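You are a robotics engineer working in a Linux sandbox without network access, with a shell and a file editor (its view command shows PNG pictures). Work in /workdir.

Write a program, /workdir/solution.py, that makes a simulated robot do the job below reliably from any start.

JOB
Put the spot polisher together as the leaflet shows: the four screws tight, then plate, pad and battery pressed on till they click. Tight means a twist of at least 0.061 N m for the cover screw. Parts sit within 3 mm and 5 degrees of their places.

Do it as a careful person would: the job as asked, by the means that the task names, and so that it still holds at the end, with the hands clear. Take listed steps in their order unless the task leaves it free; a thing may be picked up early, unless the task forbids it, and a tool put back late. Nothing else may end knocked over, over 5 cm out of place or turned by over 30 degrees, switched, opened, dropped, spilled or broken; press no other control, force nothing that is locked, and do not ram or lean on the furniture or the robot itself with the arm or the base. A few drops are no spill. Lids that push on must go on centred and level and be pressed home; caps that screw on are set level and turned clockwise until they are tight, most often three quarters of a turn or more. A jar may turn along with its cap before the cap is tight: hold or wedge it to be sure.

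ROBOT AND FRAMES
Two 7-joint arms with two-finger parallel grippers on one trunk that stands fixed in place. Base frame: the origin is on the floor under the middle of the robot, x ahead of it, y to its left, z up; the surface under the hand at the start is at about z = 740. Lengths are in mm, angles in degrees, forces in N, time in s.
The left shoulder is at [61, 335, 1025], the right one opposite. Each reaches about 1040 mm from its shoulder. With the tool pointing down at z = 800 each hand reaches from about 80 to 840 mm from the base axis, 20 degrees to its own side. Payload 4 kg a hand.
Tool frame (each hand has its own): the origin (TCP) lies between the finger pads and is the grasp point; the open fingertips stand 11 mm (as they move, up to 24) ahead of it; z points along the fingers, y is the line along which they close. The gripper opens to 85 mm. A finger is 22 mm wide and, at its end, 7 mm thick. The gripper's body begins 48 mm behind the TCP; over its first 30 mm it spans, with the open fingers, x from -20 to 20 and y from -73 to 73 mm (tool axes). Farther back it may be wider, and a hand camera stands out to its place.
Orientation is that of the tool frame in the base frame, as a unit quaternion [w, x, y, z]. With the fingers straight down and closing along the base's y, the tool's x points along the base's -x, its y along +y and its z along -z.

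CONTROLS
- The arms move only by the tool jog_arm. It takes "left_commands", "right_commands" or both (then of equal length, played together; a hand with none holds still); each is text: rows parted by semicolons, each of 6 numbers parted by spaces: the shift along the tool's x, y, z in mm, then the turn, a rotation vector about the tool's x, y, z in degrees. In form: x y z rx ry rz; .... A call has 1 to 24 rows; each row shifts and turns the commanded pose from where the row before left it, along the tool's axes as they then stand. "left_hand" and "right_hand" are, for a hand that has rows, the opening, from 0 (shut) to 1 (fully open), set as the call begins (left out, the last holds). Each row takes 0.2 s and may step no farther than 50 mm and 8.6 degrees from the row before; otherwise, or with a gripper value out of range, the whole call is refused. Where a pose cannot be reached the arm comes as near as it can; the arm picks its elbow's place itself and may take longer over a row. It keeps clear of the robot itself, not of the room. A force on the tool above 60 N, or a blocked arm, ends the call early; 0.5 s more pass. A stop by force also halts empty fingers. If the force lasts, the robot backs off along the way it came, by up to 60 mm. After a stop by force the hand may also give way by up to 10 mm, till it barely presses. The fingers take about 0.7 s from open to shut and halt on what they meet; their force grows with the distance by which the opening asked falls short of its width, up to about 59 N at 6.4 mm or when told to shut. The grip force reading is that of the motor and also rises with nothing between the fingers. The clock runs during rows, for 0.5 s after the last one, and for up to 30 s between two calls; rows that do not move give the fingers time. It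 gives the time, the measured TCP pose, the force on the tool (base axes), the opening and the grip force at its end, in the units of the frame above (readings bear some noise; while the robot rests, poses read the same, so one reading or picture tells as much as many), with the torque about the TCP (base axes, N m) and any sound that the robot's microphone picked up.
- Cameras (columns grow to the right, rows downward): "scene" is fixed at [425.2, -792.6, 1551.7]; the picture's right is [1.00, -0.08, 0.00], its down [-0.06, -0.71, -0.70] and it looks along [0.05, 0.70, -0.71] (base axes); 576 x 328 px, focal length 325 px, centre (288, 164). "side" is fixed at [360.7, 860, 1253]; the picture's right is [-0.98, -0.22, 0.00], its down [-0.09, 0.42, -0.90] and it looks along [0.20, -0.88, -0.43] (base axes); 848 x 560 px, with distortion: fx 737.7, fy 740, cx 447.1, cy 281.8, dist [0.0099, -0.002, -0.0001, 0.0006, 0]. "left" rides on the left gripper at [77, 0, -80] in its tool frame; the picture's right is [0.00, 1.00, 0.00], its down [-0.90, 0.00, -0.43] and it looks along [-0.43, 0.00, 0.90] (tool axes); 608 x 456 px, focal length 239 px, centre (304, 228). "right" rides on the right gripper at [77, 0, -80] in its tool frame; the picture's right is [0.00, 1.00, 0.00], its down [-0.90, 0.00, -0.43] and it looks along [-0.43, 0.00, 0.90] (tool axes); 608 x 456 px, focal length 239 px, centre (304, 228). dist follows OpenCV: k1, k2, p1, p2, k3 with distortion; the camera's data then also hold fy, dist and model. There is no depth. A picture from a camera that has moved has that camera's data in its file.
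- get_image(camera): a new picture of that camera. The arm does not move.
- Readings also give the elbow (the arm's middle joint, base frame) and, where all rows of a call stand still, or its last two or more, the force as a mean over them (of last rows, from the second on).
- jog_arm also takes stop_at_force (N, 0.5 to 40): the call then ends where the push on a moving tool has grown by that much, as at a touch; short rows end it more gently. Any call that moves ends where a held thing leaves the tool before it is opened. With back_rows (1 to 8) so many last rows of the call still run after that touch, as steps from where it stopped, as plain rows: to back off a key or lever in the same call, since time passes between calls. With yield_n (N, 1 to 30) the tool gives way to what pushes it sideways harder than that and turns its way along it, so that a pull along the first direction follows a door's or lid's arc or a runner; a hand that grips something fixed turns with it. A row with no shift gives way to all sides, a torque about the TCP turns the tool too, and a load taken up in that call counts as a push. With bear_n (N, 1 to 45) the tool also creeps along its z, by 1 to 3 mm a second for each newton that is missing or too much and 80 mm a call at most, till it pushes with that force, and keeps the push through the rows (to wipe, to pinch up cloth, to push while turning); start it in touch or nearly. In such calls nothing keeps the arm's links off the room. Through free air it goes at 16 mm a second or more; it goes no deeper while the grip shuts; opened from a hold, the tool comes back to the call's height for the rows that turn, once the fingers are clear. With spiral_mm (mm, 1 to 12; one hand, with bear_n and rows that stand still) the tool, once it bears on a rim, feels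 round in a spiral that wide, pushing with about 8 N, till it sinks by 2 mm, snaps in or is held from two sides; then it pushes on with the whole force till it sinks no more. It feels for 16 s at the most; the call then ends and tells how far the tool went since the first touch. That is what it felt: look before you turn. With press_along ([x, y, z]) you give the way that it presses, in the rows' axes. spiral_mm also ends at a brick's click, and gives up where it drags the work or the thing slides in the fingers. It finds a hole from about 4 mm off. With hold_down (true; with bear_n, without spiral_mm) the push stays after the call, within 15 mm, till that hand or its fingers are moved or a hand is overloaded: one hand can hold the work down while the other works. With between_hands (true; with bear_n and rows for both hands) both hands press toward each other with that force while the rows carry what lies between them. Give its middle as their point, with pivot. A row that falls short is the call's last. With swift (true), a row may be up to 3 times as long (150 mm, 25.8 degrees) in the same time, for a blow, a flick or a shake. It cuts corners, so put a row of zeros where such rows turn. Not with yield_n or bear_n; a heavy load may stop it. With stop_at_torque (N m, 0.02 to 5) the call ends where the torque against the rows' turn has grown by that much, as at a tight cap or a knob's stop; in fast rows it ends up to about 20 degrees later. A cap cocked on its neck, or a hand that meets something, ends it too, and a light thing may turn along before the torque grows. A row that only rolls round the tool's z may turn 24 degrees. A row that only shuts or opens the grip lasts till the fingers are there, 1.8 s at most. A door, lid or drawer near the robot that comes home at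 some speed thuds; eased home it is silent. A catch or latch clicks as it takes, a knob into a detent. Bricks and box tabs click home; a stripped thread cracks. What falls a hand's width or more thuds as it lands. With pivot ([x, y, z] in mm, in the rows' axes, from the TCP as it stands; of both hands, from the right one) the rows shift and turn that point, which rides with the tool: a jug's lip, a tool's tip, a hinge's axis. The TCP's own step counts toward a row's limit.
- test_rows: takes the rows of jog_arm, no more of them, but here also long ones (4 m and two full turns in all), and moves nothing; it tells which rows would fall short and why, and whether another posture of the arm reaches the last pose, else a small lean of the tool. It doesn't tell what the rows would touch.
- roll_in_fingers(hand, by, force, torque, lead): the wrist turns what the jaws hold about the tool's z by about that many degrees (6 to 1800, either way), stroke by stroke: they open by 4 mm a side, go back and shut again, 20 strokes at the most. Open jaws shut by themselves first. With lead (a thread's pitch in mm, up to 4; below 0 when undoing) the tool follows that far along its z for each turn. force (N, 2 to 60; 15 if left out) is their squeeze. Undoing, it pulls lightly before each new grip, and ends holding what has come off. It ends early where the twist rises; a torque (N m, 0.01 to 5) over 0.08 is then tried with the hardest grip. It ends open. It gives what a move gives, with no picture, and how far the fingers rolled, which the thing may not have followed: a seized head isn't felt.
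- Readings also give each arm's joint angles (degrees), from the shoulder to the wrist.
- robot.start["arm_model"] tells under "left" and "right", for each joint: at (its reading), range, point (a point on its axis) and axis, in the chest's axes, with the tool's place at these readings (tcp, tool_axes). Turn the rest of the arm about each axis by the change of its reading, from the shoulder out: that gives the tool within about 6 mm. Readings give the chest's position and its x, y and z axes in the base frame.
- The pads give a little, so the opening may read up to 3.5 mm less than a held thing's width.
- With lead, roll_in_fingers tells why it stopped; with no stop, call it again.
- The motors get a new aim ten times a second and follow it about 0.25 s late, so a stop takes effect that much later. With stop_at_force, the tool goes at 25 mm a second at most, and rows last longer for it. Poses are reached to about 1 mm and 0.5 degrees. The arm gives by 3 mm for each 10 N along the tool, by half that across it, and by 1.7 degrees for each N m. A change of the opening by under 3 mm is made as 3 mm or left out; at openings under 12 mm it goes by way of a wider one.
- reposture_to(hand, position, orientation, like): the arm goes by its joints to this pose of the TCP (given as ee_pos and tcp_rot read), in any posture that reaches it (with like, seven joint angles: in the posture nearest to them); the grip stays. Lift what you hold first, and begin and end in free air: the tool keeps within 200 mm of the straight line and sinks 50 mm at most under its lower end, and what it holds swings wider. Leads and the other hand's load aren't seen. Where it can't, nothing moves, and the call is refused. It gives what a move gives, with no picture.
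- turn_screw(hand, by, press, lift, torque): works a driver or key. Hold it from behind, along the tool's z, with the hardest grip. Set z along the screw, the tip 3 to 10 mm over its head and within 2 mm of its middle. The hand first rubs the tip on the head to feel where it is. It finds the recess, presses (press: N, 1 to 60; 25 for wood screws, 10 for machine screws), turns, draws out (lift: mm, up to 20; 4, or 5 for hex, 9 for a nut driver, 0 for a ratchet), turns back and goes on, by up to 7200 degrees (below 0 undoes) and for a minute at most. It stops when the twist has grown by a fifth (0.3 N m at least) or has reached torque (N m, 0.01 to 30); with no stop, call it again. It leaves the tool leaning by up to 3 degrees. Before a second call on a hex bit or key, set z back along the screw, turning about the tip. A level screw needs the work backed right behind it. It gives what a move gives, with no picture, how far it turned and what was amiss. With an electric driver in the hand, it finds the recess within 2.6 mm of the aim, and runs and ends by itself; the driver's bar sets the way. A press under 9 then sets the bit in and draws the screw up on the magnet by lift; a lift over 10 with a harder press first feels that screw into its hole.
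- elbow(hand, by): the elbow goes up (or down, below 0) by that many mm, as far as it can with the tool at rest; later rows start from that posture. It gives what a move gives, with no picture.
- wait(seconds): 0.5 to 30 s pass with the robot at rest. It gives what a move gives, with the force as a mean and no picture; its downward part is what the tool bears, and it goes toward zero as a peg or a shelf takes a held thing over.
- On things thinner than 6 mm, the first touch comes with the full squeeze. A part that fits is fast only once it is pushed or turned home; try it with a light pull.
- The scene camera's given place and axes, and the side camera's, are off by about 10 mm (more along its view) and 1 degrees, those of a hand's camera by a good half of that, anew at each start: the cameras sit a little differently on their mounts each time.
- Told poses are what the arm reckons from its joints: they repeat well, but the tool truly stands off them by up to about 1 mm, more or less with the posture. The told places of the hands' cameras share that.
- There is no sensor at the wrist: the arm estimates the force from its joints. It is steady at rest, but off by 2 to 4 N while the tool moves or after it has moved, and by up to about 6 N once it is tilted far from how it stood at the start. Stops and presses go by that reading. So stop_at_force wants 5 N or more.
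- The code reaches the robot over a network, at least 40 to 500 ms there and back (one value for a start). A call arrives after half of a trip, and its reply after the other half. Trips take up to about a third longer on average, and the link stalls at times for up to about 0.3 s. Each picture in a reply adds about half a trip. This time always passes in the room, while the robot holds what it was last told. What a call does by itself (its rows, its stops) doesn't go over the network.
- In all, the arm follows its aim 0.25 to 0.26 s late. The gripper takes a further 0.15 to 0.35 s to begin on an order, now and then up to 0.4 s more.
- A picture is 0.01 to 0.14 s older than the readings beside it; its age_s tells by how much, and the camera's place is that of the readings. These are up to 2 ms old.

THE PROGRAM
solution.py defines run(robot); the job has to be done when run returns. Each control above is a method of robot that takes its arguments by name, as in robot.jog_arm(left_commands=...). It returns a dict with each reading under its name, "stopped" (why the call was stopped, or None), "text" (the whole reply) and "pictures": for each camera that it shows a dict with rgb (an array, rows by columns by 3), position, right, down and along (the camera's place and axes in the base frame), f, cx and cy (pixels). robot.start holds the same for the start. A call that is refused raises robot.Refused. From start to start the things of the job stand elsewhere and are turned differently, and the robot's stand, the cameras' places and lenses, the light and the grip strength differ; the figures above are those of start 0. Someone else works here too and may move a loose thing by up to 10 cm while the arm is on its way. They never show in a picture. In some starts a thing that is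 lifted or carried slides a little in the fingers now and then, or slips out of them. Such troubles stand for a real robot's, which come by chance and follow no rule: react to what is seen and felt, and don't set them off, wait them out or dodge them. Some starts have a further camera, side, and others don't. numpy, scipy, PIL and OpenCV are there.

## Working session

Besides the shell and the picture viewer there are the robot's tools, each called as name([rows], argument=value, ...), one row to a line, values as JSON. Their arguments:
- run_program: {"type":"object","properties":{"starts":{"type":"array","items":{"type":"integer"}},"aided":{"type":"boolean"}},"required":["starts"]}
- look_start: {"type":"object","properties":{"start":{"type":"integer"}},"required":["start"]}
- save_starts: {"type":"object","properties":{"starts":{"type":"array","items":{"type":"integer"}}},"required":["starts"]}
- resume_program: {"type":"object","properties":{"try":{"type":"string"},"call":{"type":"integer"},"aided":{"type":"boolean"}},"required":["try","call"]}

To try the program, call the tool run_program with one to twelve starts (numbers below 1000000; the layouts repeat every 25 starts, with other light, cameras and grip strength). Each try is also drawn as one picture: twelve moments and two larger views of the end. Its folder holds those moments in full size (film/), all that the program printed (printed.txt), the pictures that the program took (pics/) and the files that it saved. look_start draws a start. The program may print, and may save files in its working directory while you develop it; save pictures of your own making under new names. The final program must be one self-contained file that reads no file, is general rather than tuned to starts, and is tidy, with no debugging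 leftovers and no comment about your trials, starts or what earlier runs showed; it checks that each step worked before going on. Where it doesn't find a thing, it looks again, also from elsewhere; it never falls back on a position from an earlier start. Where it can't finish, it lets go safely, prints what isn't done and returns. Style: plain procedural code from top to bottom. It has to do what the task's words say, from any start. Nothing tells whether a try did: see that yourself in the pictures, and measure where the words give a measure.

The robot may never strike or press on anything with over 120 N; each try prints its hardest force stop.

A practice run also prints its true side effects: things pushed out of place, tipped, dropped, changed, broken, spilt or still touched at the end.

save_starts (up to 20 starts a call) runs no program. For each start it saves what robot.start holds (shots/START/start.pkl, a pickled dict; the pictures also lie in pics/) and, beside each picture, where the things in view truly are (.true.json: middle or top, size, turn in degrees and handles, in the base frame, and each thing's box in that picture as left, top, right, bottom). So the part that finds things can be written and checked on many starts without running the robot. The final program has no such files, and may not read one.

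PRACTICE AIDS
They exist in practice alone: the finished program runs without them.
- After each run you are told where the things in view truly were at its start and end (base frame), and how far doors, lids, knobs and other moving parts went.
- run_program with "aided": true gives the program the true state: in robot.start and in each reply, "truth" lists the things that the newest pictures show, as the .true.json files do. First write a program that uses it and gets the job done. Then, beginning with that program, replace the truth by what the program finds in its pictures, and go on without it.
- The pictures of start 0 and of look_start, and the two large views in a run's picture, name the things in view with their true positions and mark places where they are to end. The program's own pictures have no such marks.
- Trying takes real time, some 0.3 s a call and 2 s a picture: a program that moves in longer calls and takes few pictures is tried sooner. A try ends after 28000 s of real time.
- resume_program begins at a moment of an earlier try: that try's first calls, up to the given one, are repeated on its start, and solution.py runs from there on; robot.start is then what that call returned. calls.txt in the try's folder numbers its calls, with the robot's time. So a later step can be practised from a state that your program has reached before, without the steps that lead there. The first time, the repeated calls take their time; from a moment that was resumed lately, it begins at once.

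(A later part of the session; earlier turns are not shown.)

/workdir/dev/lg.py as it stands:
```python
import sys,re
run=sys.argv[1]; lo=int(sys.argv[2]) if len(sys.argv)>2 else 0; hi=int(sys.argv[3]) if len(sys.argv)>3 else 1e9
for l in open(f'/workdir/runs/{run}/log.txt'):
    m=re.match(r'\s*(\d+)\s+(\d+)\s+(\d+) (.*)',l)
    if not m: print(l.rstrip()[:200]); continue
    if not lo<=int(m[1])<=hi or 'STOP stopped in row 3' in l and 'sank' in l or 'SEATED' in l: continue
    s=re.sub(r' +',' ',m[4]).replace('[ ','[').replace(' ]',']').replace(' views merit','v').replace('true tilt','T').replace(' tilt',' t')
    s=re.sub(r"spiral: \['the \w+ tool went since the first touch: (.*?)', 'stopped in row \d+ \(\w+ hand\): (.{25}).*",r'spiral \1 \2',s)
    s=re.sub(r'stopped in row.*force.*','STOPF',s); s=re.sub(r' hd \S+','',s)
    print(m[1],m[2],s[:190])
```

```bash
cd /workdir && cat src/15_shapes.py src/40_survey.py
```

```text
# ---------------------------------------------------------------- shapes

PAINTS = {  # log red/green, log blue/green and log brightness against the table, and the spread of the last
    "steel": (0.0, 0.01, -0.3, 0.7), "black": (0.0, 0.0, -1.6, 0.95), "paper": (0.02, -0.04, 0.0, 0.3),
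    "red": (0.42, 0.02, -0.5, 0.6), "blue": (-0.06, 0.33, -0.4, 0.6), "yellow": (0.15, -0.65, -0.5, 0.55),
    "brass": (0.16, -0.5, -0.45, 0.55), "orange": (0.53, -0.7, -0.55, 0.45), "purple": (0.25, 0.21, -0.85, 0.7),
    "beige": (0.05, -0.12, -0.2, 0.4), "wood": (0.2, -0.31, -0.4, 0.4)}


def box(paint, low, high, hx, hy, x=0.0, y=0.0, corner=0.5, rough=False, step=2.0):
    """An upright prism. A rough one only stands in for a shape whose edges lie elsewhere."""
    return dict(paint=list(PAINTS).index(paint), low=low, high=high, half=np.array([hx, hy]), middle=np.array([x, y]),
                corner=corner, rough=rough, step=step, hole=False)


def disc(paint, low, high, radius, x=0.0, y=0.0, **options):
    return box(paint, low, high, radius, radius, x, y, radius, **options)


def hole(prism):
    """Cuts the prism out, and all above it; one that begins at height 0 goes right through."""
    return dict(prism, hole=True)


def prism_gap(prism, x, y, z):
    (hx, hy), corner = prism["half"].tolist(), prism["corner"]
    u = np.abs(x - float(prism["middle"][0])) - (hx - corner)
    v = np.abs(y - float(prism["middle"][1])) - (hy - corner)
    side = np.sqrt(np.maximum(u, 0) ** 2 + np.maximum(v, 0) ** 2) + np.minimum(np.maximum(u, v), 0) - corner
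    if prism["hole"] and prism["low"] == 0:
        return side
    lid = prism["low"] - z if prism["hole"] else np.maximum(prism["low"] - z, z - prism["high"])
    return np.sqrt(np.maximum(side, 0) ** 2 + np.maximum(lid, 0) ** 2) + np.minimum(np.maximum(side, lid), 0)


def solid_gap(prisms, points):
    """Signed distance of the points from the solid."""
    x, y, z = np.ascontiguousarray(points.T, dtype=np.float32)
    gaps = np.full(len(points), 1e3, np.float32)
    for prism in prisms:
        own = prism_gap(prism, x, y, z)
        gaps = np.maximum(gaps, -own) if prism["hole"] else np.minimum(gaps, own)
    return gaps


def owner(prisms, points):
    """The last prism on whose surface each point lies, or -1 off the solid's surface."""
    touched = np.array([np.abs(prism_gap(prism, *points.T)) < 0.1 for prism in prisms])
    last = len(prisms) - 1 - np.argmax(touched[::-1], axis=0)
    return np.where(np.abs(solid_gap(prisms, points)) < 0.1, last, -1)


def extreme(prism, normals):
    """The points of a prism's outline that lie farthest along the normals."""
    return prism["middle"] + np.sign(normals) * (prism["half"] - prism["corner"]) + prism["corner"] * normals


def outline(prism):
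    """Evenly spaced points round a prism, and their tangents."""
    angles = np.radians(np.arange(2.5, 363, 5))
    loop = extreme(prism, np.c_[np.cos(angles), np.sin(angles)])
    length = np.r_[0, np.cumsum(norm(np.diff(loop, axis=0)))]
    marks = np.linspace(0, length[-1], max(16, int(length[-1] / prism["step"])), endpoint=False)
    here, ahead, behind = (np.stack([np.interp((marks + lead) % length[-1], length, c) for c in loop.T], axis=1)
                           for lead in (0, 0.3, -0.3))
    return here, unit(ahead - behind)


def lift(points, z):
    return np.c_[points, np.full(len(points), z)]


def levels(low, high, step):
    return np.linspace(low, high, int((high - low) / step) + 2)


def build(prisms, cues=(), turns=24, lies=(0,), **facts):
    """A shape: its prisms, points on its skin and on its creases, and what else is known of it.

    cues: the paints by which it is found; turns: how often it looks the same in a turn; lies: its usual tilts on a table;
    seat, places: where it belongs on the body; drops: from how far above that it may be let go;
    entry: under what height above its seat it has gone in; thread, click: how far it sinks when screwed in or pressed home;
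    press: the opening and the height at which the fingertips press it; soft: the opening at which it is held.
    """
    skin, creases = [], [np.zeros((0, 6))]
    for prism in prisms:
        loop, tangents = outline(prism)
        grid = np.stack(np.meshgrid(*(levels(m - h, m + h, prism["step"])
                                      for m, h in zip(prism["middle"], prism["half"]))), axis=-1).reshape(-1, 2)
        grid = grid[prism_gap(prism, *grid.T, prism["low"]) < 0.01]
        skin += [lift(loop, z) for z in levels(prism["low"], prism["high"], prism["step"])]
        for z in prism["low"], prism["high"]:
            skin.append(lift(grid, z))
            if not prism["rough"]:
                creases.append(np.c_[lift(loop, z), lift(tangents, 0)])
    skin, creases = np.vstack(skin), np.vstack(creases)
    owners = owner(prisms, skin)
    skin, owners = skin[owners >= 0], owners[owners >= 0]
    paints = np.array([prism["paint"] for prism in prisms] + [-1])
    across = 0.5 * np.cross(creases[:, 3:], UP)
    outer, here, inner = (paints[owner(prisms, creases[:, :3] + k * across)] for k in (1, 0, -1))
    low, high = skin.min(axis=0), skin.max(axis=0)
    return dict(facts, cues=cues, turns=turns, lies=lies, prisms=prisms, skin=skin, owners=owners, paints=paints[owners],
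                middle=(low + high) / 2, size=high - low, creases=creases[(here >= 0) & ((outer != inner) | (outer < 0))],
                bounds=box("steel", low[2], high[2], *(high - low)[:2] / 2, *(high + low)[:2] / 2))


def gap(thing, points, near=12.0):
    """Signed distance of the points from a thing; beyond near it is only a lower bound."""
    local = carry(inv(thing["pose"]), points)
    gaps = solid_gap([thing["shape"]["bounds"]], local)
    close = gaps < near
    if close.any():
        gaps[close] = solid_gap(thing["shape"]["prisms"], local[close])
    return gaps


def hidden(points, eye, things):
    """Which points the things hide from the eye."""
    blocked = np.zeros(len(points), bool)
    for thing in things:
        shape, T = thing["shape"], inv(thing["pose"])
        starts, rays = carry(T, points), carry(T, eye) - carry(T, points)
        ways = unit(rays) + 1e-9
        walls = (shape["middle"] + np.array([-0.5, 0.5])[:, None, None] * shape["size"] - starts) / ways
        enter, leave = np.maximum(walls.min(axis=0).max(axis=1), 1), np.minimum(walls.max(axis=0).min(axis=1), norm(rays) - 45)
        crossing = np.flatnonzero((enter < leave) & ~blocked)
        if len(crossing):
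            shares = np.linspace(enter[crossing], leave[crossing], 30).T
            probes = starts[crossing, None] + shares[..., None] * ways[crossing, None]
            blocked[crossing] = (solid_gap(shape["prisms"], probes.reshape(-1, 3)).reshape(-1, 30) < -0.25).any(axis=1)
    return blocked


def edges(shape, eye):
    """Points and tangents of a shape's creases and of the sides that the eye sees edge-on."""
    found = [shape["creases"]]
    for prism in shape["prisms"]:
        if prism["hole"] or prism["rough"] or prism_gap(prism, eye[0], eye[1], prism["low"]) < 3:
            continue
        for sign in 1, -1:
            place = prism["middle"]
            for _ in range(3):
                place = extreme(prism, sign * unit(np.array([eye[1] - place[1], place[0] - eye[0]])))
            found.append([[*place, z, 0, 0, 1] for z in levels(prism["low"], prism["high"], prism["step"])])
    found = np.vstack(found)
    return found[np.abs(solid_gap(shape["prisms"], found[:, :3])) < 0.1]


def tip_reach(width):
    """How far the fingertips stand ahead of the TCP at an opening."""
    return float(np.sqrt(57.15 ** 2 - (width / 2 - 5.87) ** 2) - 32.84)


@functools.lru_cache(None)
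def gripper(width):
    h, tip = width / 2, tip_reach(width)
    prisms = [box("black", -95, -48, 20, 62 + width / 8, rough=True, step=8), disc("black", -128, -78, 39, rough=True, step=9),
              box("black", -120, -79, 13, 16, -40, rough=True, step=8), box("black", -125, -78, 20, 17, 82, rough=True, step=8),
              box("black", -175, -126, 66, 46, 19, rough=True, step=12), disc("black", -370, -175, 50, rough=True, step=18)]
    for side in 1, -1:
        prisms += [box("black", -50, tip - 37.5, 15, 16, 0, side * (h + 16), rough=True, step=6),
                   box("black", tip - 37.5, tip - 14, 8, 3, 0, side * (h + 10), rough=True, step=3.5),
                   box("black", tip - 14, tip - 7, 6, 1.5, 0, side * (h + 8.5), rough=True, step=3.5),
                   box("black", tip - 37.5, tip - 1.5, 11, 3.5, 0, side * (h + 3.5), rough=True, step=3.5),
                   box("black", tip - 1.5, tip, 9.5, 3.5, 0, side * (h + 3.5), rough=True, step=3.5)]
    return build(prisms)


def fingers(tool, width):
    """The two finger pads as the camera sees them, with their rounded ends."""
    half = width / 2 + 0.25
    pads = [box("black", z, z + 7, 11, 18.75, 0, tip_reach(width) - 18.75, corner=3.4, step=1.5) for z in (half, -half - 7)]
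    return dict(shape=build(pads), pose=tool @ turn(x=90))


def bearing(colour, radius, height, band, bore):
    return [disc("steel", 0, height, radius), disc(colour, 0, height, band[1]), disc("steel", 0, height, band[0]),
            hole(disc("steel", 0, height, bore))]


def corners(x, y):
    return [(x, y), (-x, y), (-x, -y), (x, -y)]


def grip(width, low, high, heights, spins=range(0, 360, 15), offset=0.0):
    """Where the fingers may close: on a stretch of the part's height, from the given sides."""
    return dict(width=width, low=low, high=high, heights=heights, spins=list(spins), offset=offset)


SCREW_PLACES = corners(27, 27)
SHAPES = {
    "body": build(
        [box("black", 0, 4, 50, 162, y=-107, corner=3), box("purple", 4, 64, 30, 44, y=-81, rough=True),
         box("black", 4, 58, 25, 31, y=-155, rough=True), box("steel", 4, 22, 42, 6, y=-108, rough=True),
         box("purple", 8, 56, 31, 35, y=-220, corner=6), hole(box("black", 36, 56, 9.3, 13.3, y=-220)),
         box("steel", 8, 66, 38, 38, corner=6), hole(box("steel", 63, 66, 34.4, 34.4, corner=3)), hole(disc("steel", 49, 63, 24)),
         hole(disc("steel", 42, 49, 9.8)), *(hole(disc("black", 45, 63, 2.6, *at)) for at in SCREW_PLACES)],
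        ["purple"], turns=1),
    "key stand": build(
        [box("wood", 0, 11, 48, 85, corner=3), disc("wood", 11, 40, 8, 25, -45), disc("black", 40, 95, 2.2, 25, -45),
         box("red", 95, 110, 7.5, 39.5, 25, -45, corner=4),
         *(hole(disc("black", 0, 11, 2.7, -25, y)) for y in (-60, -20, 20, 60))],
        ["wood"], turns=1),
    "block": build(
        [box("wood", 0, 22, 36, 85, corner=3), hole(disc("black", 3, 22, 4.3, y=45)), hole(box("wood", 3, 22, 9.6, 13.6, y=-35))],
        ["wood"], turns=1),
    "leaflet": build([box("paper", 0, 300, 1.5, 210, step=3)], ["paper"], turns=1, lies=[30], printed=True),
    "red bearing": build(
        bearing("red", 9.4, 11.8, (5.5, 8.3), 4.2), ["red"], reversible=True,
        seat=shift(z=42), drops=[2, 3.5], grips=[grip(19, 0, 11.5, [7.5])]),
    "spindle": build(
        [disc("steel", 0, 9, 3.9), disc("steel", 9, 16, 21.4), disc("steel", 16, 79, 4.9)], ["steel"], lies=[0, 30, 105],
        seat=shift(z=45), grips=[grip(10, 17, 78, [45, 65])]),
    "cover": build(
        [box("steel", 0, 6, 33.5, 33.5, corner=3), disc("steel", 6, 8.5, 23.5), disc("steel", 8.5, 21.3, 15.4),
         hole(disc("steel", 15, 21.3, 11.6)), hole(disc("steel", 0, 15, 5.7)),
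         *(hole(disc("steel", 0, 6, 2.7, *at)) for at in SCREW_PLACES)],
        ["steel"], turns=4, seat=shift(z=63), grips=[grip(31, 9, 21, [15]), grip(67, 0, 6, [3], range(0, 360, 90))]),
    "screw": build(
        [disc("black", 0, 18, 2.4, step=1.2), disc("black", 18, 23, 4.1, step=1.2), hole(disc("black", 20, 23, 2.2, step=1.2))],
        ["black"], lies=[84, 84, 0], seat=shift(z=56), places=SCREW_PLACES, thread=5, drops=[4, 6], entry=8.5,
        grips=[grip(8.5, 18, 23, [20.5]), grip(5, 1, 5, [3])]),
    "blue bearing": build(
        bearing("blue", 10.9, 13.8, (6.6, 9.5), 5.2), ["blue"], reversible=True,
        seat=shift(z=78), drops=[1.5, 3], grips=[grip(22, 0, 13.5, [8.5])]),
    "spacer": build(
        [disc("steel", 0, 9, 8.9), hole(disc("steel", 0, 9, 5.2))], ["steel"], reversible=True,
        seat=shift(z=92), grips=[grip(18, 0, 9, [4.5])]),
    "counterweight": build(
        [disc("brass", 0, 11.8, 19.8), hole(box("brass", 0, 11.8, 16, 24, -8)), disc("brass", 0, 11.8, 10.8),
         hole(disc("brass", 0, 11.8, 5.4))],
        ["brass"], turns=1, reversible=True, seat=shift(z=101) @ turn(z=-90),
        grips=[grip(31, 0, 11.8, [6], range(-120, -59, 15), 4.5), grip(31, 0, 11.8, [6], range(60, 121, 15), -4.5)]),
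    "shroud": build(
        [disc("purple", 0, 42, 27.9), hole(disc("purple", 0, 42, 24))], ["purple"], reversible=True,
        seat=shift(z=69), grips=[grip(56, 0, 42, [28])]),
    "plate": build(
        [disc("black", 0, 13.5, 10), disc("yellow", 13.5, 22.5, 24.7), disc("black", 22.5, 23.7, 23.1),
         disc("black", 23.7, 31, 2.7)],
        ["yellow"], seat=shift(z=114), entry=5, click=1, press=(13, 23.7),
        grips=[grip(50, 13.5, 22.5, [18]), grip(5.6, 24, 31, [28])]),
    "pad": build(
        [disc("steel", 0, 3, 25.3), disc("orange", 3, 5.6, 26.5, rough=True), disc("orange", 5.6, 21.6, 27.9),
         hole(disc("black", 0, 21.6, 4.4))],
        ["orange"], seat=shift(z=137), click=2, press=(0, 21.6), soft=45, grips=[grip(56, 0, 21.6, [11])]),
    "battery": build(
        [box("black", 0, 19.5, 9, 13), box("purple", 19.5, 31.5, 25.3, 33.2, corner=2),
         box("beige", 31.5, 57.6, 25.3, 33.2, corner=3), box("beige", 57.6, 59, 23.5, 31.5, corner=3, rough=True)],
        ["purple", "beige"], turns=2, seat=shift(0, -220, 39), click=12, tippy=True, press=(0, 59),
        grips=[grip(51, 20, 57, [44], (90, 270)), grip(66.5, 20, 57, [44], (0, 180))]),
}


# ---------------------------------------------------------------- finding things

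WORK_AREA = np.array([640.0, 0.0]), np.array([320.0, 540.0])
TABLE = WORK_AREA[0], np.array([420.0, 690.0])
FIXTURES = "body", "key stand", "block", "leaflet"
SCREWS = "screw 1", "screw 2", "screw 3", "screw 4"
EASIEST_FIRST = ("pad", "shroud", "battery", "plate", "counterweight", "cover", "blue bearing", "red bearing", "spindle",
                 "spacer", *SCREWS)
GOOD, FAIR, POOR = 0.55, 0.45, 0.33


def shape_of(name):
    return SHAPES["screw" if name in SCREWS else name]


def tilt(thing):
    return angle_between(thing["pose"][:3, 2], UP)


def all_but(*names):
    return [thing for name, thing in S["things"].items() if name not in names]


def about_middle(thing, T):
    """The thing's pose after a turn T, given in base axes, about its middle."""
    return shift(*middle(thing)) @ T @ shift(*-middle(thing)) @ thing["pose"]


def settle(views, thing, others, spread=2.0):
    """Fits a thing finely. One that lies on the table in its usual way is held to that."""
    sights = [(view, thing) for view in views]
    adjust(sights, [(thing, spread * np.array([1, 1, 1, 2, 2, 2]))], others, (3, 2, 2, 1.5))
    if thing["shape"].get("reversible") and tilt(thing) > 90:
        thing["pose"] = thing["pose"] @ shift(z=thing["shape"]["size"][2]) @ turn(x=180)
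    lie, axis = thing["shape"]["lies"][0], thing["pose"][:3, 2]
    flat = about_middle(thing, swing(axis, (turn(z=heading(axis)) @ turn(y=lie))[:3, 2]))
    flat = rest(thing["shape"], flat[None], np.full((500, 700), S["table"]))[0]
    if abs(tilt(thing) - lie) < 4 + lie / 15 and middle(thing)[2] < carry(flat, thing["shape"]["middle"])[2] + 2:
        thing["pose"] = flat
        adjust(sights, [(thing, [1, 1, 0.3, 0, 0, 2])], others, (2, 1.5, 1.5))
    for view in views:
        backdrop(view, others)
    oddness = min(90, *(abs(tilt(thing) - usual) for usual in thing["shape"]["lies"])) / 1500
    thing["merit"] = (merit(views, thing["shape"], thing["pose"]) + clarity(views, thing, others)) / 2 - oddness
    return thing


def find(name, views, region, tumbled):
    """The likeliest place of a thing in a region, as far as the views show; None if nothing looks like it."""
    shape, others = shape_of(name), all_but(name)
    found = [settle(views, dict(shape=shape, pose=pose), others) for pose in search(views, shape, others, tumbled, region)]
    found = [thing for thing in found if (np.abs(middle(thing)[:2] - TABLE[0]) < TABLE[1]).all()
             and not any(twin["shape"] is shape and norm(middle(twin) - middle(thing)) < 6 for twin in others)]
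    return max(found, key=lambda thing: thing["merit"], default=None)


def calibrate(views):
    """Finds how the cameras really sit, from the fingers and the polisher's body, and with that the fixed things."""
    pads = []
    for hand in HANDS:
        own = [view for view in views if view["hand"] == hand]
        ideal = fingers(np.eye(4), own[0]["width"])
        still = [dict(view, pose=MOUNT, gripper=ideal, depth=np.full(view["code"].shape, 1e4), fresh=np.ones(view["code"].shape))
                 for view in own]
        best, eye = np.zeros(3), camera(still[0])
        for slack in 5, 2.5, 1.2:
            offsets = best + S["rng"].normal(size=(1000, 3)) * slack * (1.3, 1.3, 3)
            poses = np.array([eye @ shift(*-offset) @ inv(eye) @ ideal["pose"] for offset in offsets])
            best = offsets[np.argmax(glance(still, ideal["shape"], poses, slack))]
        S["lens"][hand]["pose"] = S["lens"][hand]["pose"] @ shift(*best)
        pads += [(view, ideal) for view in still]
    lenses = [(S["lens"][hand], [4, 4, 4, 1, 1, 1]) for hand in HANDS]
    adjust(pads, [(lens, [3, 3, 3, 0, 0, 1]) for lens, _ in lenses])
    for name in FIXTURES:
        found = [dict(shape=SHAPES[name], pose=pose) for _ in range(2)
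                 for pose in search(views, SHAPES[name], all_but(), False, (WORK_AREA[0], WORK_AREA[1] + 190))]
        for thing in found:
            adjust([(view, thing) for view in views], [(thing, [9, 9, 3, 0.5, 0.5, 3])], all_but(), (9, 6, 4, 3, 2, 2))
            thing["merit"] = glance(views, thing["shape"], thing["pose"][None], 2)[0]
        if not found:
            raise Trouble("the %s is not to be seen" % name)
        fixture = S["things"][name] = max(found, key=lambda thing: thing["merit"])
        if name != "leaflet":
            fixture["pose"] = shift(*fixture["pose"][:3, 3]) @ turn(z=heading(fixture["pose"][:3, 0]))
            loose = [(thing, [5, 5, 5, 0, 0, 3]) for thing in all_but()] + [(view, [0.3] * 3 + [0.03] * 3) for view in views]
            adjust(pads + list(itertools.product(views, all_but())), lenses + loose, all_but(), (7, 5, 3, 2, 1.5, 1.5))
            S["table"] = S["things"]["body"]["pose"][2, 3]


def take_stock(views, names, region, least):
    """Finds loose parts anywhere in a region: first lying as they mostly do, then in any attitude."""
    for name in names:
        S["things"].pop(name, None)
    for attitudes, enough in ([False], GOOD), ([False, True], least):
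        for name in (name for name in names if name not in S["things"]):
            found = [find(name, views, region, tumbled) for tumbled in attitudes]
            found = [thing for thing in found if thing and thing["merit"] > enough]
            if found:
                S["things"][name] = max(found, key=lambda thing: thing["merit"])
```

```bash
cd /workdir && cat src/20_arm.py src/45_ways.py
```

```text
# ---------------------------------------------------------------- arms

def posture(hand, T):
    """Shoulder-to-wrist distance, forearm roll, wrist bend and hand roll with the elbow up."""
    z = T[:3, 2]
    span = T[:3, 3] - WRIST * z - S["shoulder"][hand]
    reach = norm(span)
    along = min((reach ** 2 + 420.8 ** 2 - 314.3 ** 2) / (2 * reach), 420.0)
    hinge = unit(np.cross(UP, span))
    elbow = (along * span + np.sqrt(420.8 ** 2 - along ** 2) * np.cross(span, hinge)) / reach
    forearm = unit(span - elbow)
    bend_axis = unit(np.cross(forearm, z))
    roll = heading([bend_axis @ -T[:3, 1], bend_axis @ -T[:3, 0]])
    return reach, angle_between(hinge, bend_axis), angle_between(forearm, z), roll


def strain(hand, T):
    """How awkward a pose is for an arm; infinite where it is out of reach."""
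    reach, forearm_roll, bend, roll = posture(hand, T)
    wrist = T[:3, 3] - WRIST * T[:3, 2]
    if not (330 < reach < 724 and forearm_roll < 100 and 22 < bend < 111 and wrist[0] > 230):
        return np.inf
    return (roll / 150) ** 4 + (forearm_roll / 100) ** 2 + max(0, reach - 680) / 60 + max(0, 34 - bend) / 12


def call(name, **args):
    try:
        reply = getattr(S["robot"], name)(**args)
    except S["robot"].Refused as refusal:
        raise Trouble("a move was refused: %s" % refusal)
    S["reading"].update({k: v for k, v in reply.items() if k.startswith(HANDS)})
    S["clicked"] |= "snap" in str(reply.get("heard"))
    return reply


def where(hand):
    w, x, y, z = S["reading"][hand + "_tcp_rot"]
    T = shift(*S["offset"][hand] + S["reading"][hand + "_ee_pos"])
    T[:3, :3] = Rotation.from_quat([x, y, z, w]).as_matrix()
    return T


def opening(hand):
    return S["reading"][hand + "_grip_width"]


def squeeze(hand):
    return S["reading"][hand + "_grip_force"]


def jog(hand, poses, width=None, **options):
    """Plays the poses as rows. Gives the last reply; it is marked as stopped if the arm fell short."""
    for first in range(0, len(poses), 24):
        stops = [S["aim"][hand], *poses[first:first + 24]]
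        steps = [inv(A) @ B for A, B in zip(stops, stops[1:])]
        args = {hand + "_commands": "; ".join(" ".join("%.3f" % v for v in (*T[:3, 3], *rotvec(T))) for T in steps), **options}
        if width is not None and first == 0:
            args[hand + "_hand"] = float(np.clip(width / 85, 0, 1))
        reply = call("jog_arm", **args)
        S["aim"][hand] = stops[-1]
        if reply["stopped"] or "out of reach" in reply["text"]:
            S["aim"][hand] = where(hand)
            return dict(reply, stopped=reply["stopped"] or "out of reach")
    return reply


def stay(hand, width=None, rows=1, **options):
    return jog(hand, [S["aim"][hand]] * rows, width, **options)


def resync(hand, T):
    """In free air, brings the reckoned aim back to the pose at which the tool is found."""
    off, twist = apart(T, S["aim"][hand])
    aim = T.copy() if twist > 0.4 else S["aim"][hand].copy()
    aim[:3, 3] = T[:3, 3] if off > 1 else (T[:3, 3] + S["aim"][hand][:3, 3]) / 2
    S["aim"][hand] = aim


def between(A, B, stride=45.0, extra=0.0, upright=0.0):
    """Poses along the straight way from A to B. extra adds whole turns about the vertical; upright lessens the lean midway."""
    leans = [rotvec(swing(-UP, T[:3, 2])) for T in (A, B)]
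    yaws = [heading((turn(*-lean) @ T)[:3, 0]) for lean, T in zip(leans, (A, B))]
    spin = wrap(yaws[1] - yaws[0]) + extra
    tipping = norm(leans[1] - leans[0]) + upright * (norm(leans[0]) + norm(leans[1]))
    count = int(max(norm(B[:3, 3] - A[:3, 3]) / stride, (tipping + abs(spin)) / 8.3)) + 1
    return [shift(*A[:3, 3] + t * (B[:3, 3] - A[:3, 3]))
            @ turn(*(leans[0] + t * (leans[1] - leans[0])) * (1 - upright * np.sin(np.pi * t) ** 0.5))
            @ turn(z=yaws[0] + t * spin + 180) @ DOWN for t in np.arange(1, count + 1) / count]


def way(hand, A, B):
    """The way from A to B on which the wrist does not pass through straight, nor the hand roll past its stop."""
    least = min(20, posture(hand, A)[2] - 3)
    for upright in 0, 0.5, 1:
        poses = between(A, B, 40, 0, upright)
        _, forearm_rolls, bends, rolls = np.array([posture(hand, T) for T in poses]).T
        if bends.min() > least and forearm_rolls.max() < 120:
            break
    rolled = np.unwrap([SIDE[hand] * S["reading"][hand + "_joint angles"][6], *rolls], period=360)
    return between(A, B, 40, 360 * round((rolled[-1] - rolls[-1]) / 360), upright)


def joint_pose(hand, angles):
    """The tool's pose at these joint angles."""
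    start = S["robot"].start
    model, T, tool = start["arm_model"][hand], shift(*start["chest position"]), shift(*start["arm_model"][hand]["tcp"])
    T[:3, :3], tool[:3, :3] = np.transpose(start["chest axes"]), np.transpose(model["tool_axes"])
    for point, axis, change in zip(model["point"], model["axis"], angles - model["at"]):
        T = T @ shift(*point) @ turn(*change * np.array(axis)) @ inv(shift(*point))
    return T @ tool


def move(hand, targets, stride=45.0, width=None, rests=0, **options):
    """Goes through the targets on straight ways, and rests there for some rows. Gives the reply."""
    stops = [S["aim"][hand], *targets]
    poses = [T for A, B in zip(stops, stops[1:]) for T in between(A, B, stride)]
    return jog(hand, poses + poses[-1:] * rests, width, **options)


# ---------------------------------------------------------------- getting about

def roof(things, margin):
    """The relief of the things, and of those that went missing, widened on all sides by a margin."""
    size = 2 * int(margin / 2) + 1
    return cv2.dilate(relief(things + S["missed"]), cv2.getStructuringElement(cv2.MORPH_ELLIPSE, (size, size)))


def rise_needed(T, points, ceiling):
    points = carry(T, points)
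    return max(0.0, (ceiling[cells(points)] + 12 - points[:, 2]).max())


def within_reach(hand, T):
    """The pose, drawn in toward the shoulder if the arm would be overstretched."""
    span = T[:3, 3] - WRIST * T[:3, 2] - S["shoulder"][hand]
    spare = np.sqrt(729 ** 2 - span[2] ** 2) - norm(span[:2])
    return shift(*unit(span[:2]) * min(spare, 0)) @ T


def reposture(hand, T, angles):
    x, y, z, w = Rotation.from_matrix(T[:3, :3]).as_quat()
    reply = call("reposture_to", hand=hand, position=T[:3, 3].tolist(), orientation=[w, x, y, z], like=angles.tolist())
    S["aim"][hand] = where(hand)
    arrive(hand, reply)


def unwind(hand):
    """Lifts an arm whose shoulder or wrist has turned over, or is at a stop, and parks it in its usual posture."""
    angles, usual = np.array(S["reading"][hand + "_joint angles"]), np.array([0, 25, 0, 85, 0, 70, 0.0])
    if min(angles[1], angles[5]) < 0 or np.abs(angles).max() > 174.3:
        for height in 920, 1000, 1260 + WRIST * S["aim"][hand][2, 2]:
            move(hand, [within_reach(hand, shift(z=max(0, height - S["aim"][hand][2, 3])) @ S["aim"][hand])])
        angles = np.array(S["reading"][hand + "_joint angles"])
        if angles[5] < 0 or np.abs(angles[4:]).max() > 165:
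            for step in np.linspace(angles, np.r_[angles[:4], usual[4:]], 11)[1:]:
                with contextlib.suppress(Trouble):
                    reposture(hand, joint_pose(hand, step), step)
        reposture(hand, PARKING[hand], usual)


def travel(hand, target, width=None):
    """Takes the hand, and what it holds, to a pose: straight up, over what lies between, and straight down."""
    other = HANDS[hand == "left"]
    if other in S["busy"] and target is not PARKING[hand]:
        travel(other, PARKING[other])
        S["busy"].remove(other)
    S["busy"].add(hand)
    unwind(hand)
    held = S["held"] if S["held"] and S["held"]["hand"] == hand else None
    points = [gripper(round(w))["skin"] for w in (opening(hand), width) if w is not None]
    if held:
        points.append(carry(inv(held["hold"]), shape_of(held["name"])["skin"]))
    ceiling, points = roof(all_but(held and held["name"]), 22), np.vstack(points)
    if norm((target - S["aim"][hand])[:2, 3]) > 25:
        ceiling = np.maximum(ceiling, S["table"] + (35 if held else 80))
    poses = [S["aim"][hand], *way(hand, S["aim"][hand], target)]
    own = np.array([T[2, 3] for T in poses])
    needs = np.array([rise_needed(T, points, ceiling) for T in poses])
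    heights = np.pad(np.where(needs > 0, own + needs, 0), 1)
    heights = np.maximum(own, np.max([heights[:-2], heights[1:-1], heights[2:]], axis=0))
    heights = np.minimum(np.maximum.accumulate(heights), np.maximum.accumulate(heights[::-1])[::-1])
    stops = [within_reach(hand, shift(z=z - T[2, 3]) @ T) for T, z in zip(poses, heights)] + [target]
    if width is not None and needs[0] > 0:
        arrive(hand, move(hand, stops[:1]))
    arrive(hand, move(hand, stops, 25 if held else 48, width, rests=2))
    resync(hand, where(hand))


def arrive(hand, reply):
    """Checks that a move ended where it should, and that what the hand held is still there."""
    held = S["held"]
    if held and held["hand"] == hand:
        thing = S["things"][held["name"]]
        thing["pose"] = where(hand) @ inv(held["hold"])
        if opening(hand) < min(0.45 * held["width"], held["width"] - 3) or squeeze(hand) < 0.7:
            thing["pose"] = rest(thing["shape"], thing["pose"][None], relief(all_but(held["name"])))[0]
            S["held"] = None
            raise Trouble("the %s slipped out" % held["name"])
    if reply["stopped"]:
        raise Trouble("the %s arm was stopped: %s" % (hand, reply["stopped"]))


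PARKING = {hand: tool_pose((380, 500 * SIDE[hand], 1000), 20 * SIDE[hand]) for hand in HANDS}
STATIONS = [(480, 400, 0, 0), (690, 400, 0, 22), (720, 200, 0, 25), (680, 10, 0, 25), (500, 30, -50, 0), (470, 200, 0, 0)]


def look(hand):
    """A view from a hand's camera. The fixed things that it shows correct the hand's reckoning."""
    view = develop(hand, S["robot"].get_image(camera=hand)["pictures"][hand], where(hand), opening(hand))
    resync(hand, view["tool"])
    if S["things"]:
        reckoned = view["pose"]
        view["pose"] = shift(*-S["offset"][hand]) @ reckoned
        sights = [(view, S["things"][name]) for name in FIXTURES[:3]]
        adjust(sights, [(view, [0.8, 0.8, 0.6, 0, 0, 0])], all_but(), (4, 2, 1.5, 1.5))
        change = shift(*(view["pose"] - reckoned)[:3, 3])
        S["offset"][hand], S["aim"][hand] = carry(change, S["offset"][hand]), change @ S["aim"][hand]
        view["tool"] = view["gripper"]["pose"] = change @ view["tool"]
    return view


def survey(height, aside=0):
    """Views of the whole table from both hands."""
    views = []
    for hand in HANDS:
        for x, y, yaw, lean in STATIONS:
            travel(hand, tool_pose((x - aside, SIDE[hand] * (y + aside), height), SIDE[hand] * yaw, lean), 85)
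            views.append(look(hand))
    return views


def viewpoint(hand, points, bearing, others, ceiling):
    """A handy pose from which the camera sees most of the points, from the side that the bearing names if it can."""
    point, choices = points.mean(axis=0), []
    for slant, distance, yaw, lean in itertools.product((36, 22, 8), (150, 190, 240), range(-120, 121, 30), (0, 15, 30, 45)):
        T = tool_pose((0, 0, 0), yaw, lean)
        eye = point + distance * (turn(z=bearing) @ turn(y=slant))[:3, 2]
        T[:3, 3] = eye - carry(T, MOUNT[:3, 3])
        x, y, z = carry(inv(T @ MOUNT), point)
        if abs(x) < 0.8 * z and -0.5 * z < y < 0.1 * z:
            choices.append((strain(hand, T) + (36 - slant) / 12 + distance / 50 + apart(T, S["aim"][hand])[1] / 60, T, eye))
    for cost, T, eye in sorted(choices, key=lambda choice: choice[0]):
        if np.isfinite(cost) and not rise_needed(T, gripper(85)["skin"], ceiling) and hidden(points, eye, others).mean() < 0.45:
            return T


def nearer_hand(point):
    if len(S["busy"]) == 1 and norm((point - S["shoulder"][min(S["busy"])])[:2]) < 640:
        return min(S["busy"])
    return HANDS[int(point[1] < 0)]


def crown(thing):
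    """Some points on the upper third of a thing."""
    points = carry(thing["pose"], thing["shape"]["skin"])
    points = points[points[:, 2] > points[:, 2].max() - 0.35 * np.ptp(points[:, 2])]
    return points[::len(points) // 30 + 1] + UP


def look_around(points, but=None):
    """Close views of some points from three sides."""
    hand, views, ceiling = nearer_hand(points[0]), [], roof(all_but(), 22)
    start = heading((S["aim"][hand] @ MOUNT)[:3, 3] - points[0])
    for bearing in start + np.array([0, 120, 240]):
        T = viewpoint(hand, points, bearing, all_but(but), ceiling)
        if T is not None:
            travel(hand, T, 85)
            views.append(look(hand))
    return views


def cocked(views, shape, poses):
    """The pose, among these and any near them, that agrees best with the views; it need not rest on anything."""
    for reach in 4, 4, 2.5, 1.5, 1:
        poses = np.vstack([poses, shake(shape, np.repeat(poses, 40, axis=0), reach, True)])
        poses = poses[np.argsort(-glance(views, shape, poses, reach / 3))[:15]]
    return poses[0]


def recognise(name, views, known):
    """The part as close views show it best: near where it was known to be, or else farther off."""
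    shape, others = known["shape"], all_but(name)
    for view in views:
        backdrop(view, others)
    raised = np.array([shift(z=rise) @ known["pose"] for rise in np.arange(0, 26, 1.5)])
    starts = raised[sorted({0, np.argmax(glance(views, shape, raised, 1))})]
    best = max((settle(views, dict(known, pose=pose), others) for pose in starts), key=lambda thing: thing["merit"])
    if known.get("placed"):
        other = settle(views, dict(known, pose=cocked(views, shape, raised)), others)
        best = other if other["merit"] > best["merit"] + 0.04 else best
        best["merit"] += 0.12
    place = middle(known)[:2]
    for reach, tumbled in (15, False), (25, True), (200, False), (200, True):
        if reach < 100 or best["merit"] < GOOD:
            found = find(name, views, (place, np.full(2, reach)), tumbled)
            if found and found["merit"] > max(best["merit"] + (0.04 if tumbled else 0.01), GOOD * (reach > 100)):
                best = found
    return best


def neighbours(name, reach):
    """The loose things within some reach of a part, the nearest first."""
    place = middle(S["things"][name])
    near = {other: norm(middle(thing) - place) for other, thing in S["things"].items()
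            if other not in (name, *FIXTURES) and not thing.get("placed")}
    return sorted((other for other in near if near[other] < reach), key=near.get)


def notice_newcomers(name, views):
    """Follows the loose things that have been moved up to a part since they were last seen."""
    for other in neighbours(name, 200):
        own = settle(views, dict(S["things"][other]), all_but(other))["merit"]
        found = find(other, views, (middle(S["things"][name])[:2], np.full(2, 85.0)), False) if own < FAIR else None
        if found and found["merit"] > max(GOOD, own + 0.2):
            S["things"][other] = found


def nooks():
    """Places beside and within the fixed things that are hard to see from afar."""
    return [carry(S["things"][name]["pose"], [spot]) for name, spot in (
        ("block", (0, -35, 24)), ("block", (-60, 20, 5)), ("body", (70, -200, 5)), ("body", (70, -30, 5)), ("body", (0, 0, 130)),
        ("body", (-70, -30, 5)), ("body", (-70, -220, 5)))]


def locate(name):
    """Brings a part's pose up to date from close by, and gives the views. One that has gone is looked for everywhere."""
    hunts = [lambda: survey(950, 0), *(functools.partial(look_around, spot) for spot in nooks()), lambda: survey(920, 50)]
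    if name not in S["things"]:
        hunts.insert(0, hunts.pop(1))
    rounds = (WORK_AREA, FAIR), (TABLE, FAIR), (WORK_AREA, POOR)
    for (region, least), hunt in (rounds[0], None), *itertools.product(rounds, hunts):
        if hunt:
            take_stock(hunt(), [name], region, least)
        for _ in range(3):
            known = S["things"].get(name)
            if not known:
                break
            views = look_around(crown(known), name)
            found = recognise(name, views, known) if views else None
            S["missed"].append(S["things"].pop(name))
            if found and found["merit"] > least:
                S["things"][name] = found
                if norm(middle(found) - middle(known)) < 20:
                    S["missed"].clear()
                    return views
    raise Lost("the %s is nowhere to be seen" % name)
```

```bash
cd /workdir && ls runs | tail -12; python3 dev/lg.py 042_start143 | cut -c1-220 | head -70; cat dev/log.py | head -120
```

```text
041_start127
041_start129
041_start138
041_start139
042_start133
042_start135
042_start140
042_start142
042_start143
042_start144
042_start145
042_start148
0 0 == look_over table
28 58 stock table 740.3 H [630.4 90. 740.3] missing [] 0.84 0.82 0.64 0.81 0.77 0.73 0.81 0.76 0.71 0.81 0.74 0.74 0.72 0.70 137s
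28 58 == mount red bearing
37 106  seen red bearing 3v 0.78 [771.3 197.6 745.9] t 0.0 yaw -57.4 | err [0.3 0.6 -0.1] T 0 yaw -176.0 5s
37 106  plan red bearing left STAGE w19 pitch10 lean10 x-0.3 d2.9 o39/31 c7.9 [440. 0. 740.8] 68s
42 147  took merit 0.88 w 18.4 g 52.2 short [-0. 0. -0.] offset [0.4 1.1 -0.4]
45 156  lower from 12 high -0.8 [0.1 -0.4] F [0.1, -0.1, 0.7] 
56 174  seen red bearing 3v 0.74 [439.4 -1.4 745.8] t 0.0 yaw -154.4 | err [0.4 -0.4 -0.2] T 0 yaw -180.0 2s
56 174  plan red bearing left w19 pitch0 lean0 x0.0 d0.4 o39/25 c5.0 [630.4 90. 785.8] 14s
59 190 !! the red bearing is no longer where it was; trying again
68 207  seen red bearing 3v 0.76 [377.1 75.9 746.2] t 0.0 yaw 3.0 | err [0.1 -1.1 0.2] T 0 yaw -179.0 1s
77 223  seen red bearing 3v 0.77 [377.2 75.9 745.9] t 0.0 yaw 3.0 | err [0.2 -1.1 -0.1] T 0 yaw -179.0 2s
77 223  plan red bearing left w19 pitch0 lean0 x0.0 d0.4 o39/25 c5.5 [630.4 90. 785.8] 12s
83 249  took merit 0.72 w 18.9 g 51.6 short [0. 0. -0.] offset [0. 0. 0.]
84 253  STOP stopped in row 18 (left hand): the held thing left the tool; the commanded pose is now the measured one
84 253 !! the red bearing slipped out; trying again
93 268  seen red bearing 3v 0.43 [629.9 89.5 793.] t 72.4 yaw 99.9 | err [0.9 0.5 1.] T 76 yaw -154.0 6s
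119 321 stock table 740.3 H [630.4 90. 740.3] missing ['red bearing'] 7s
126 338 stock table 740.3 H [630.4 90. 740.3] missing ['red bearing'] 2s
135 358 stock table 740.3 H [630.4 90. 740.3] missing ['red bearing'] 2s
143 374 stock table 740.3 H [630.4 90. 740.3] missing ['red bearing'] 2s
151 394 stock table 740.3 H [630.4 90. 740.3] missing [] 0.51 3s
160 410  seen red bearing 3v 0.47 [630. 89.5 792.9] t 74.9 yaw 1.4 | err [1. 0.5 0.9] T 76 yaw -154.0 3s
160 410  no plan
160 410  plan red bearing left STAGE w19 pitch-50 lean25 x-3.8 d-0.0 o25/31 c14.4 [442. -0. 744.1] 49s
165 451 !! the fingers met something on their way to the red bearing; trying again
174 467  seen red bearing 3v 0.46 [630.2 89.3 792.5] t 75.2 yaw -97.3 | err [1.2 0.3 0.5] T 76 yaw -154.0 3s
174 467  no plan
174 467  plan red bearing left STAGE w19 pitch70 lean5 x-1.5 d1.5 o25/31 c14.4 [441.7 1. 744.1] 97s
179 508 !! the fingers met something on their way to the red bearing; trying again
188 524  seen red bearing 3v 0.48 [630. 89.5 792.9] t 74.6 yaw -98.7 | err [1. 0.5 0.9] T 76 yaw -154.0 6s
188 524  no plan
188 524  plan red bearing left STAGE w19 pitch-80 lean5 x1.6 d1.7 o25/31 c15.1 [440. -3.8 746.9] 32s
193 563 !! the fingers met something on their way to the red bearing; trying again
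202 578  seen red bearing 3v 0.48 [630. 89.2 792.5] t 76.0 yaw -98.8 | err [1. 0.2 0.5] T 76 yaw -154.0 5s
202 578  no plan
202 578  plan red bearing right STAGE w19 pitch80 lean4 x-1.6 d1.7 o25/31 c15.2 [439. 1.7 744.1] 32s
207 625 !! the fingers met something on their way to the red bearing; trying again
216 644  seen red bearing 3v 0.44 [630.1 89.5 792.7] t 75.0 yaw -98.4 | err [1.1 0.5 0.7] T 76 yaw -154.0 3s
242 696 stock table 740.3 H [630.4 90. 740.3] missing ['red bearing'] 3s
249 713 stock table 740.3 H [630.4 90. 740.3] missing ['red bearing'] 1s
258 732 stock table 740.3 H [630.4 90. 740.3] missing ['red bearing'] 1s
266 748 stock table 740.3 H [630.4 90. 740.3] missing ['red bearing'] 2s
274 767 stock table 740.3 H [630.4 90. 740.3] missing ['red bearing'] 2s
281 781 stock table 740.3 H [630.4 90. 740.3] missing [] 0.51 3s
289 796  seen red bearing 3v 0.50 [630. 89.5 793.] t 75.3 yaw -1.4 | err [1. 0.5 1.] T 76 yaw -154.0 3s
289 796  no plan
289 796  plan red bearing right STAGE w19 pitch-80 lean5 x1.6 d1.7 o25/31 c15.4 [443.3 -1.9 746.9] 32s
294 842 !! the fingers met something on their way to the red bearing; trying again
303 861  seen red bearing 3v 0.45 [630. 89.3 793.] t 74.2 yaw -98.2 | err [1. 0.3 1.] T 76 yaw -154.0 3s
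329 914 stock table 740.3 H [630.4 90. 740.3] missing ['red bearing'] 3s
336 930 stock table 740.3 H [630.4 90. 740.3] missing ['red bearing'] 1s
345 950 stock table 740.3 H [630.4 90. 740.3] missing ['red bearing'] 1s
350 962 !! Stopped: dev timeout. Not done: mount red bearing, mount spindle, mount cover, mount screw 1, mount screw 2, mount screw 3, mount screw 4, mount blue bearing, mount spacer, mount counterw


# ================================================================ development logging
import pickle, os, time, traceback
np.set_printoptions(precision=1, suppress=True, linewidth=200)
D = dict(n=0, clock=0, truth=[], t0=time.time(), views=[], last={})
TRUE = {'red bearing': 'small red bearing', 'spindle': 'spindle gear', 'cover': 'gear cover', 'blue bearing': 'large blue bearing', 'spacer': 'spindle spacer',
        'counterweight': 'brass counterweight', 'shroud': 'head shroud', 'plate': 'backing plate', 'pad': 'spot pad', 'battery': 'slim battery pack'}
def log(*a): print('%4d %4.0f %4.0f' % (D['n'], D['clock'], time.time() - D['t0']), *a, file=open('log.txt', 'a'))
class Proxy:
    def __init__(self, robot): self.robot, self.start, self.Refused = robot, robot.start, robot.Refused
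    def __getattr__(self, name):
        def f(**args):
            r = getattr(self.robot, name)(**args); D['n'] += 1; D['clock'] = r.get('clock', D['clock']); D['last'] = r
            if name == 'get_image' and D['clock'] > D.get('deadline', 1e9): D['deadline'] = 1e9; raise Lost('dev timeout')
            if r.get('truth') is not None and name == 'get_image': D['truth'] = r['truth']
            if name == 'jog_arm':
                h = 'left' if 'left_commands' in args else 'right'; rows = np.array([x.split() for x in args[h + '_commands'].split(';')], float)
                print(D['n'], h, len(rows), rows.sum(0), {k: v for k, v in args.items() if 'commands' not in k}, 'aim0', S['aim'][h][:3, 3], '->', S['offset'][h] + r[h + '_ee_pos'], 'F', r[h + '_force'], 'w', r[h + '_grip_width'], r[h + '_grip_force'],
                      'J', np.round(r[h + '_joint angles']), (r['stopped'] or '')[:70], file=open('jogs.txt', 'a'))
            if name == 'reposture_to': log('      REPOSTURE', args['hand'], r['stopped'])
            if r.get('heard'): log('      heard', r['heard'])
            if r.get('stopped') and 'stop_at_force' not in args: log('      STOP', r['stopped'][:150])
            if 'out of reach' in r['text']: log('      REACH')
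            if 'spiral_mm' in args: log('      spiral:', [l for l in r['text'].split('\n') if not l.startswith(('left', 'right', 'chest', 'clock', 'truth'))][:3])
            return r
        return f
def box_middle(thing):
    p = carry(thing['pose'], thing['shape']['skin']); return (p.min(0) + p.max(0)) / 2
def versus(name, thing):
    c = box_middle(thing); T = [t for t in D['truth'] if t['name'] == TRUE.get(name, 'cover screw')]
    s = '%s tilt %.1f hd %.0f yaw %.1f' % (c, tilt(thing), heading(thing['pose'][:3, 2]), heading(thing['pose'][:3, 0]))
    if T:
        t = min(T, key=lambda t: norm(np.array(t['centre']) - c)); s += ' | err %s true tilt %s yaw %s' % (c - t['centre'], t['tilt'], t['yaw'])
    return s
def after(fn):
    def deco(hook):
        old = globals()[fn]
        def new(*a, **k):
            t = time.time(); r = old(*a, **k); D['dt'] = time.time() - t; hook(r, *a, **k); return r
        new.__name__ = fn; globals()[fn] = new
        for i, s in enumerate(STEPS):
            if s[0] is old: STEPS[i] = (new, *s[1:])
    return deco
def state():
    return dict({k: S[k] for k in ('table', 'clicked', 'held', 'busy', 'offset', 'lens', 'aim', 'reading')},
                things={k: t['pose'] for k, t in S['things'].items()}, call=D['n'])
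@after('look')
def _(v, hand): pickle.dump(dict(state(), hand=hand, width=v['width'], pose=v['pose'], tool=v['tool'], f=v['f'], centre=v['centre'], truth=D['truth']), open('v%04d.pkl' % D['n'], 'wb'))
@after('take_stock')
def _(r, views, names, regions, least=0):
    log('stock', 'table %.1f' % S['table'], 'H', S['things']['body']['pose'][:3, 3], 'missing', [n for n in names if n not in S['things']],
        ' '.join('%.2f' % S['things'][n]['merit'] for n in names if n in S['things']), '%.0fs' % D['dt'])
@after('recognise')
def _(r, name, views, known): log('  seen', name, '%d views' % len(views), r and 'merit %.2f %s' % (r['merit'], versus(name, r)), '%.0fs' % D['dt'])
@after('seated')
def _(r, name): r and log('  SEATED', name)
@after('plan')
def _(p, name, shunned, *a, **k):
    if not p: return log('  no plan')
    x = S['things'][name]; G = p['hold']; c = carry(inv(G), [0, 0, 20.5] if name in SCREWS else x['shape']['middle'])
    log('  plan', name, '%s%s w%.0f pitch%.0f lean%.0f x%.1f d%.1f o%.0f/%.0f c%.1f' % (p['hand'], '' if p['final'] else ' CLAMP' if 'rough' in p else ' STAGE', p['width'], np.degrees(np.arctan2(G[2, 0], -G[2, 2])),
        angle_between((x['pose'] @ G)[:3, 2], -UP), c[0], tip_reach(p['width']) - c[2], p['opening'], p['release'], p['cost']), p['goal'][:3, 3], '%.0fs' % D['dt'])
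@after('shove')
def _(r, hand, a, b): log('  shoved', hand, a[:3, 3], b[:3, 3], S['aim'][hand][:3, 3])
@after('merit')
def _(r, *a): D['merit'] = r
@after('take')
def _(r, g): log('  took merit %.2f' % D['merit'], 'w', opening(g['hand']), 'g', S['reading'][g['hand'] + '_grip_force'], 'short', (inv(g['hold']) @ S['held']['hold'])[:3, 3], 'offset', S['offset'][g['hand']])
_check_hold = check_hold
def check_hold():
    old = S['held']['hold']
    try: _check_hold()
    finally:
        h = S['held']; d = inv(h['hold']) @ old; x = dict(shape=shape_of(h['name']), pose=S['aim'][h['hand']] @ inv(h['hold'])); m = carry(inv(old), x['shape']['middle'])
        log('  hold', 'slid', carry(d, m) - m, rotvec(d), 'w', opening(h['hand']), 'g', S['reading'][h['hand'] + '_grip_force'], 'offset', S['offset'][h['hand']], versus(h['name'], x))
@after('lower')
def _(r, goal, rise, further):
    h = S['held']['hand']; log('  lower from %.0f high %.1f' % (rise, r), (where(h) - goal @ S['held']['hold'])[:2, 3], 'F', D['last'][h + '_force'], (D['last']['stopped'] or '')[:50])
@after('touch_table')
def _(r, hand, x, T): log('  touch planned %.1f' % (T - x['pose'] @ r)[2, 3], 'found', (where(hand) - x['pose'] @ r)[:3, 3], 'F', D['last'][hand + '_force'], 'offset', S['offset'][hand])
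@after('peck')
def _(r, goal, rise): log('  pecked', r)
@after('move')
def _(r, hand, targets, stride=45, *a, **k):
    if stride == 1.5 and k.get('stop_at_force'): log('   peck high %.1f' % (where(hand) - targets[0])[2, 3], targets[0][:3, 3], (where(hand) - targets[0])[:2, 3], 'F', r[hand + '_force'], 'w', opening(hand), 'STOPF' * bool(r['stopped']))
@after('thread_left')
def _(r, name): log('  thread left %.2f' % r, versus(name, S['things'][name]))
@after('twirl')
def _(r, name, n): log('  twirled', len(r), 'of', n, 'z %.1f' % (S['aim'][min(S['busy'])][2, 3] - BACK_OFF - S['things']['cover']['pose'][2, 3] - tip_reach(8)), 'grips', r and (min(r), max(r)), truth_yaw(name))
@after('wring')
def _(r, name): log('  wrung', truth_yaw(name))
def truth_yaw(name):
    return [t['yaw'] for t in D['truth'] if t['name'] == 'cover screw' and norm((t['centre'] - middle(S['things'][name]))[:2]) < 5]
@after('jog')
def _(r, hand, poses, *a, **k):
    if any(f.name == 'bear_down' for f in traceback.extract_stack()[-4:-2]):
        log('    press aim', S['aim'][hand][:3, 3], 'at', where(hand)[:3, 3], 'F', r.get(hand + '_mean force'))
def print(*a, **k):
    import builtins
    if 'file' not in k: log('!!', *a)
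    builtins.print(*a, **k)
_persist = persist
def persist(step, name, tries):
    log('==', step.__name__, name); pickle.dump(dict(state(), left=len(STEPS) - [s[:2] for s in STEPS].index((step, name))), open('s%04d.pkl' % D['n'], 'wb'))
    D['deadline'] = D['clock'] + (LIMIT if D['clock'] else 1e9); _persist(step, name, tries); D['deadline'] = 1e9
_run, _begin = run, begin
def begin(robot):
    if not RESUME: return _begin(robot)
    d = pickle.load(open('/workdir/runs/' + RESUME, 'rb'))
    S.update(d, missed=[], robot=robot, rng=np.random.default_rng(0), shoulder={h: np.array([61.0, 335.0 * SIDE[h], 1025.0]) for h in HANDS},
             things={k: dict(shape=shape_of(k), pose=p) for k, p in d['things'].items()})
    robot.start = dict(pickle.load(open('/workdir/shots/%d/start.pkl' % (int(RESUME.split('/')[0].split('start')[1]) % 25), 'rb')), **robot.start)
    if any(norm(np.array(robot.start[h + '_ee_pos']) - S['reading'][h + '_ee_pos']) > 3 for h in HANDS):
        S['reading'] = dict(robot.start); S['aim'] = {h: where(h) for h in HANDS}; S['busy'] = set(HANDS)
    D['n'] = d['call']; line = [l for l in open('/workdir/runs/' + RESUME.split('/')[0] + '/log.txt') if ' == ' in l and int(l.split()[0]) == d['call']][-1]
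    del STEPS[:['%s %s' % (s[0].__name__, s[1]) for s in STEPS].index(line.split(' == ')[1].strip())]
    if UNTIL: del STEPS[[s[1] for s in STEPS].index(UNTIL):]
def run(robot):
    if UNTIL and not RESUME: del STEPS[[s[1] for s in STEPS].index(UNTIL):]
```

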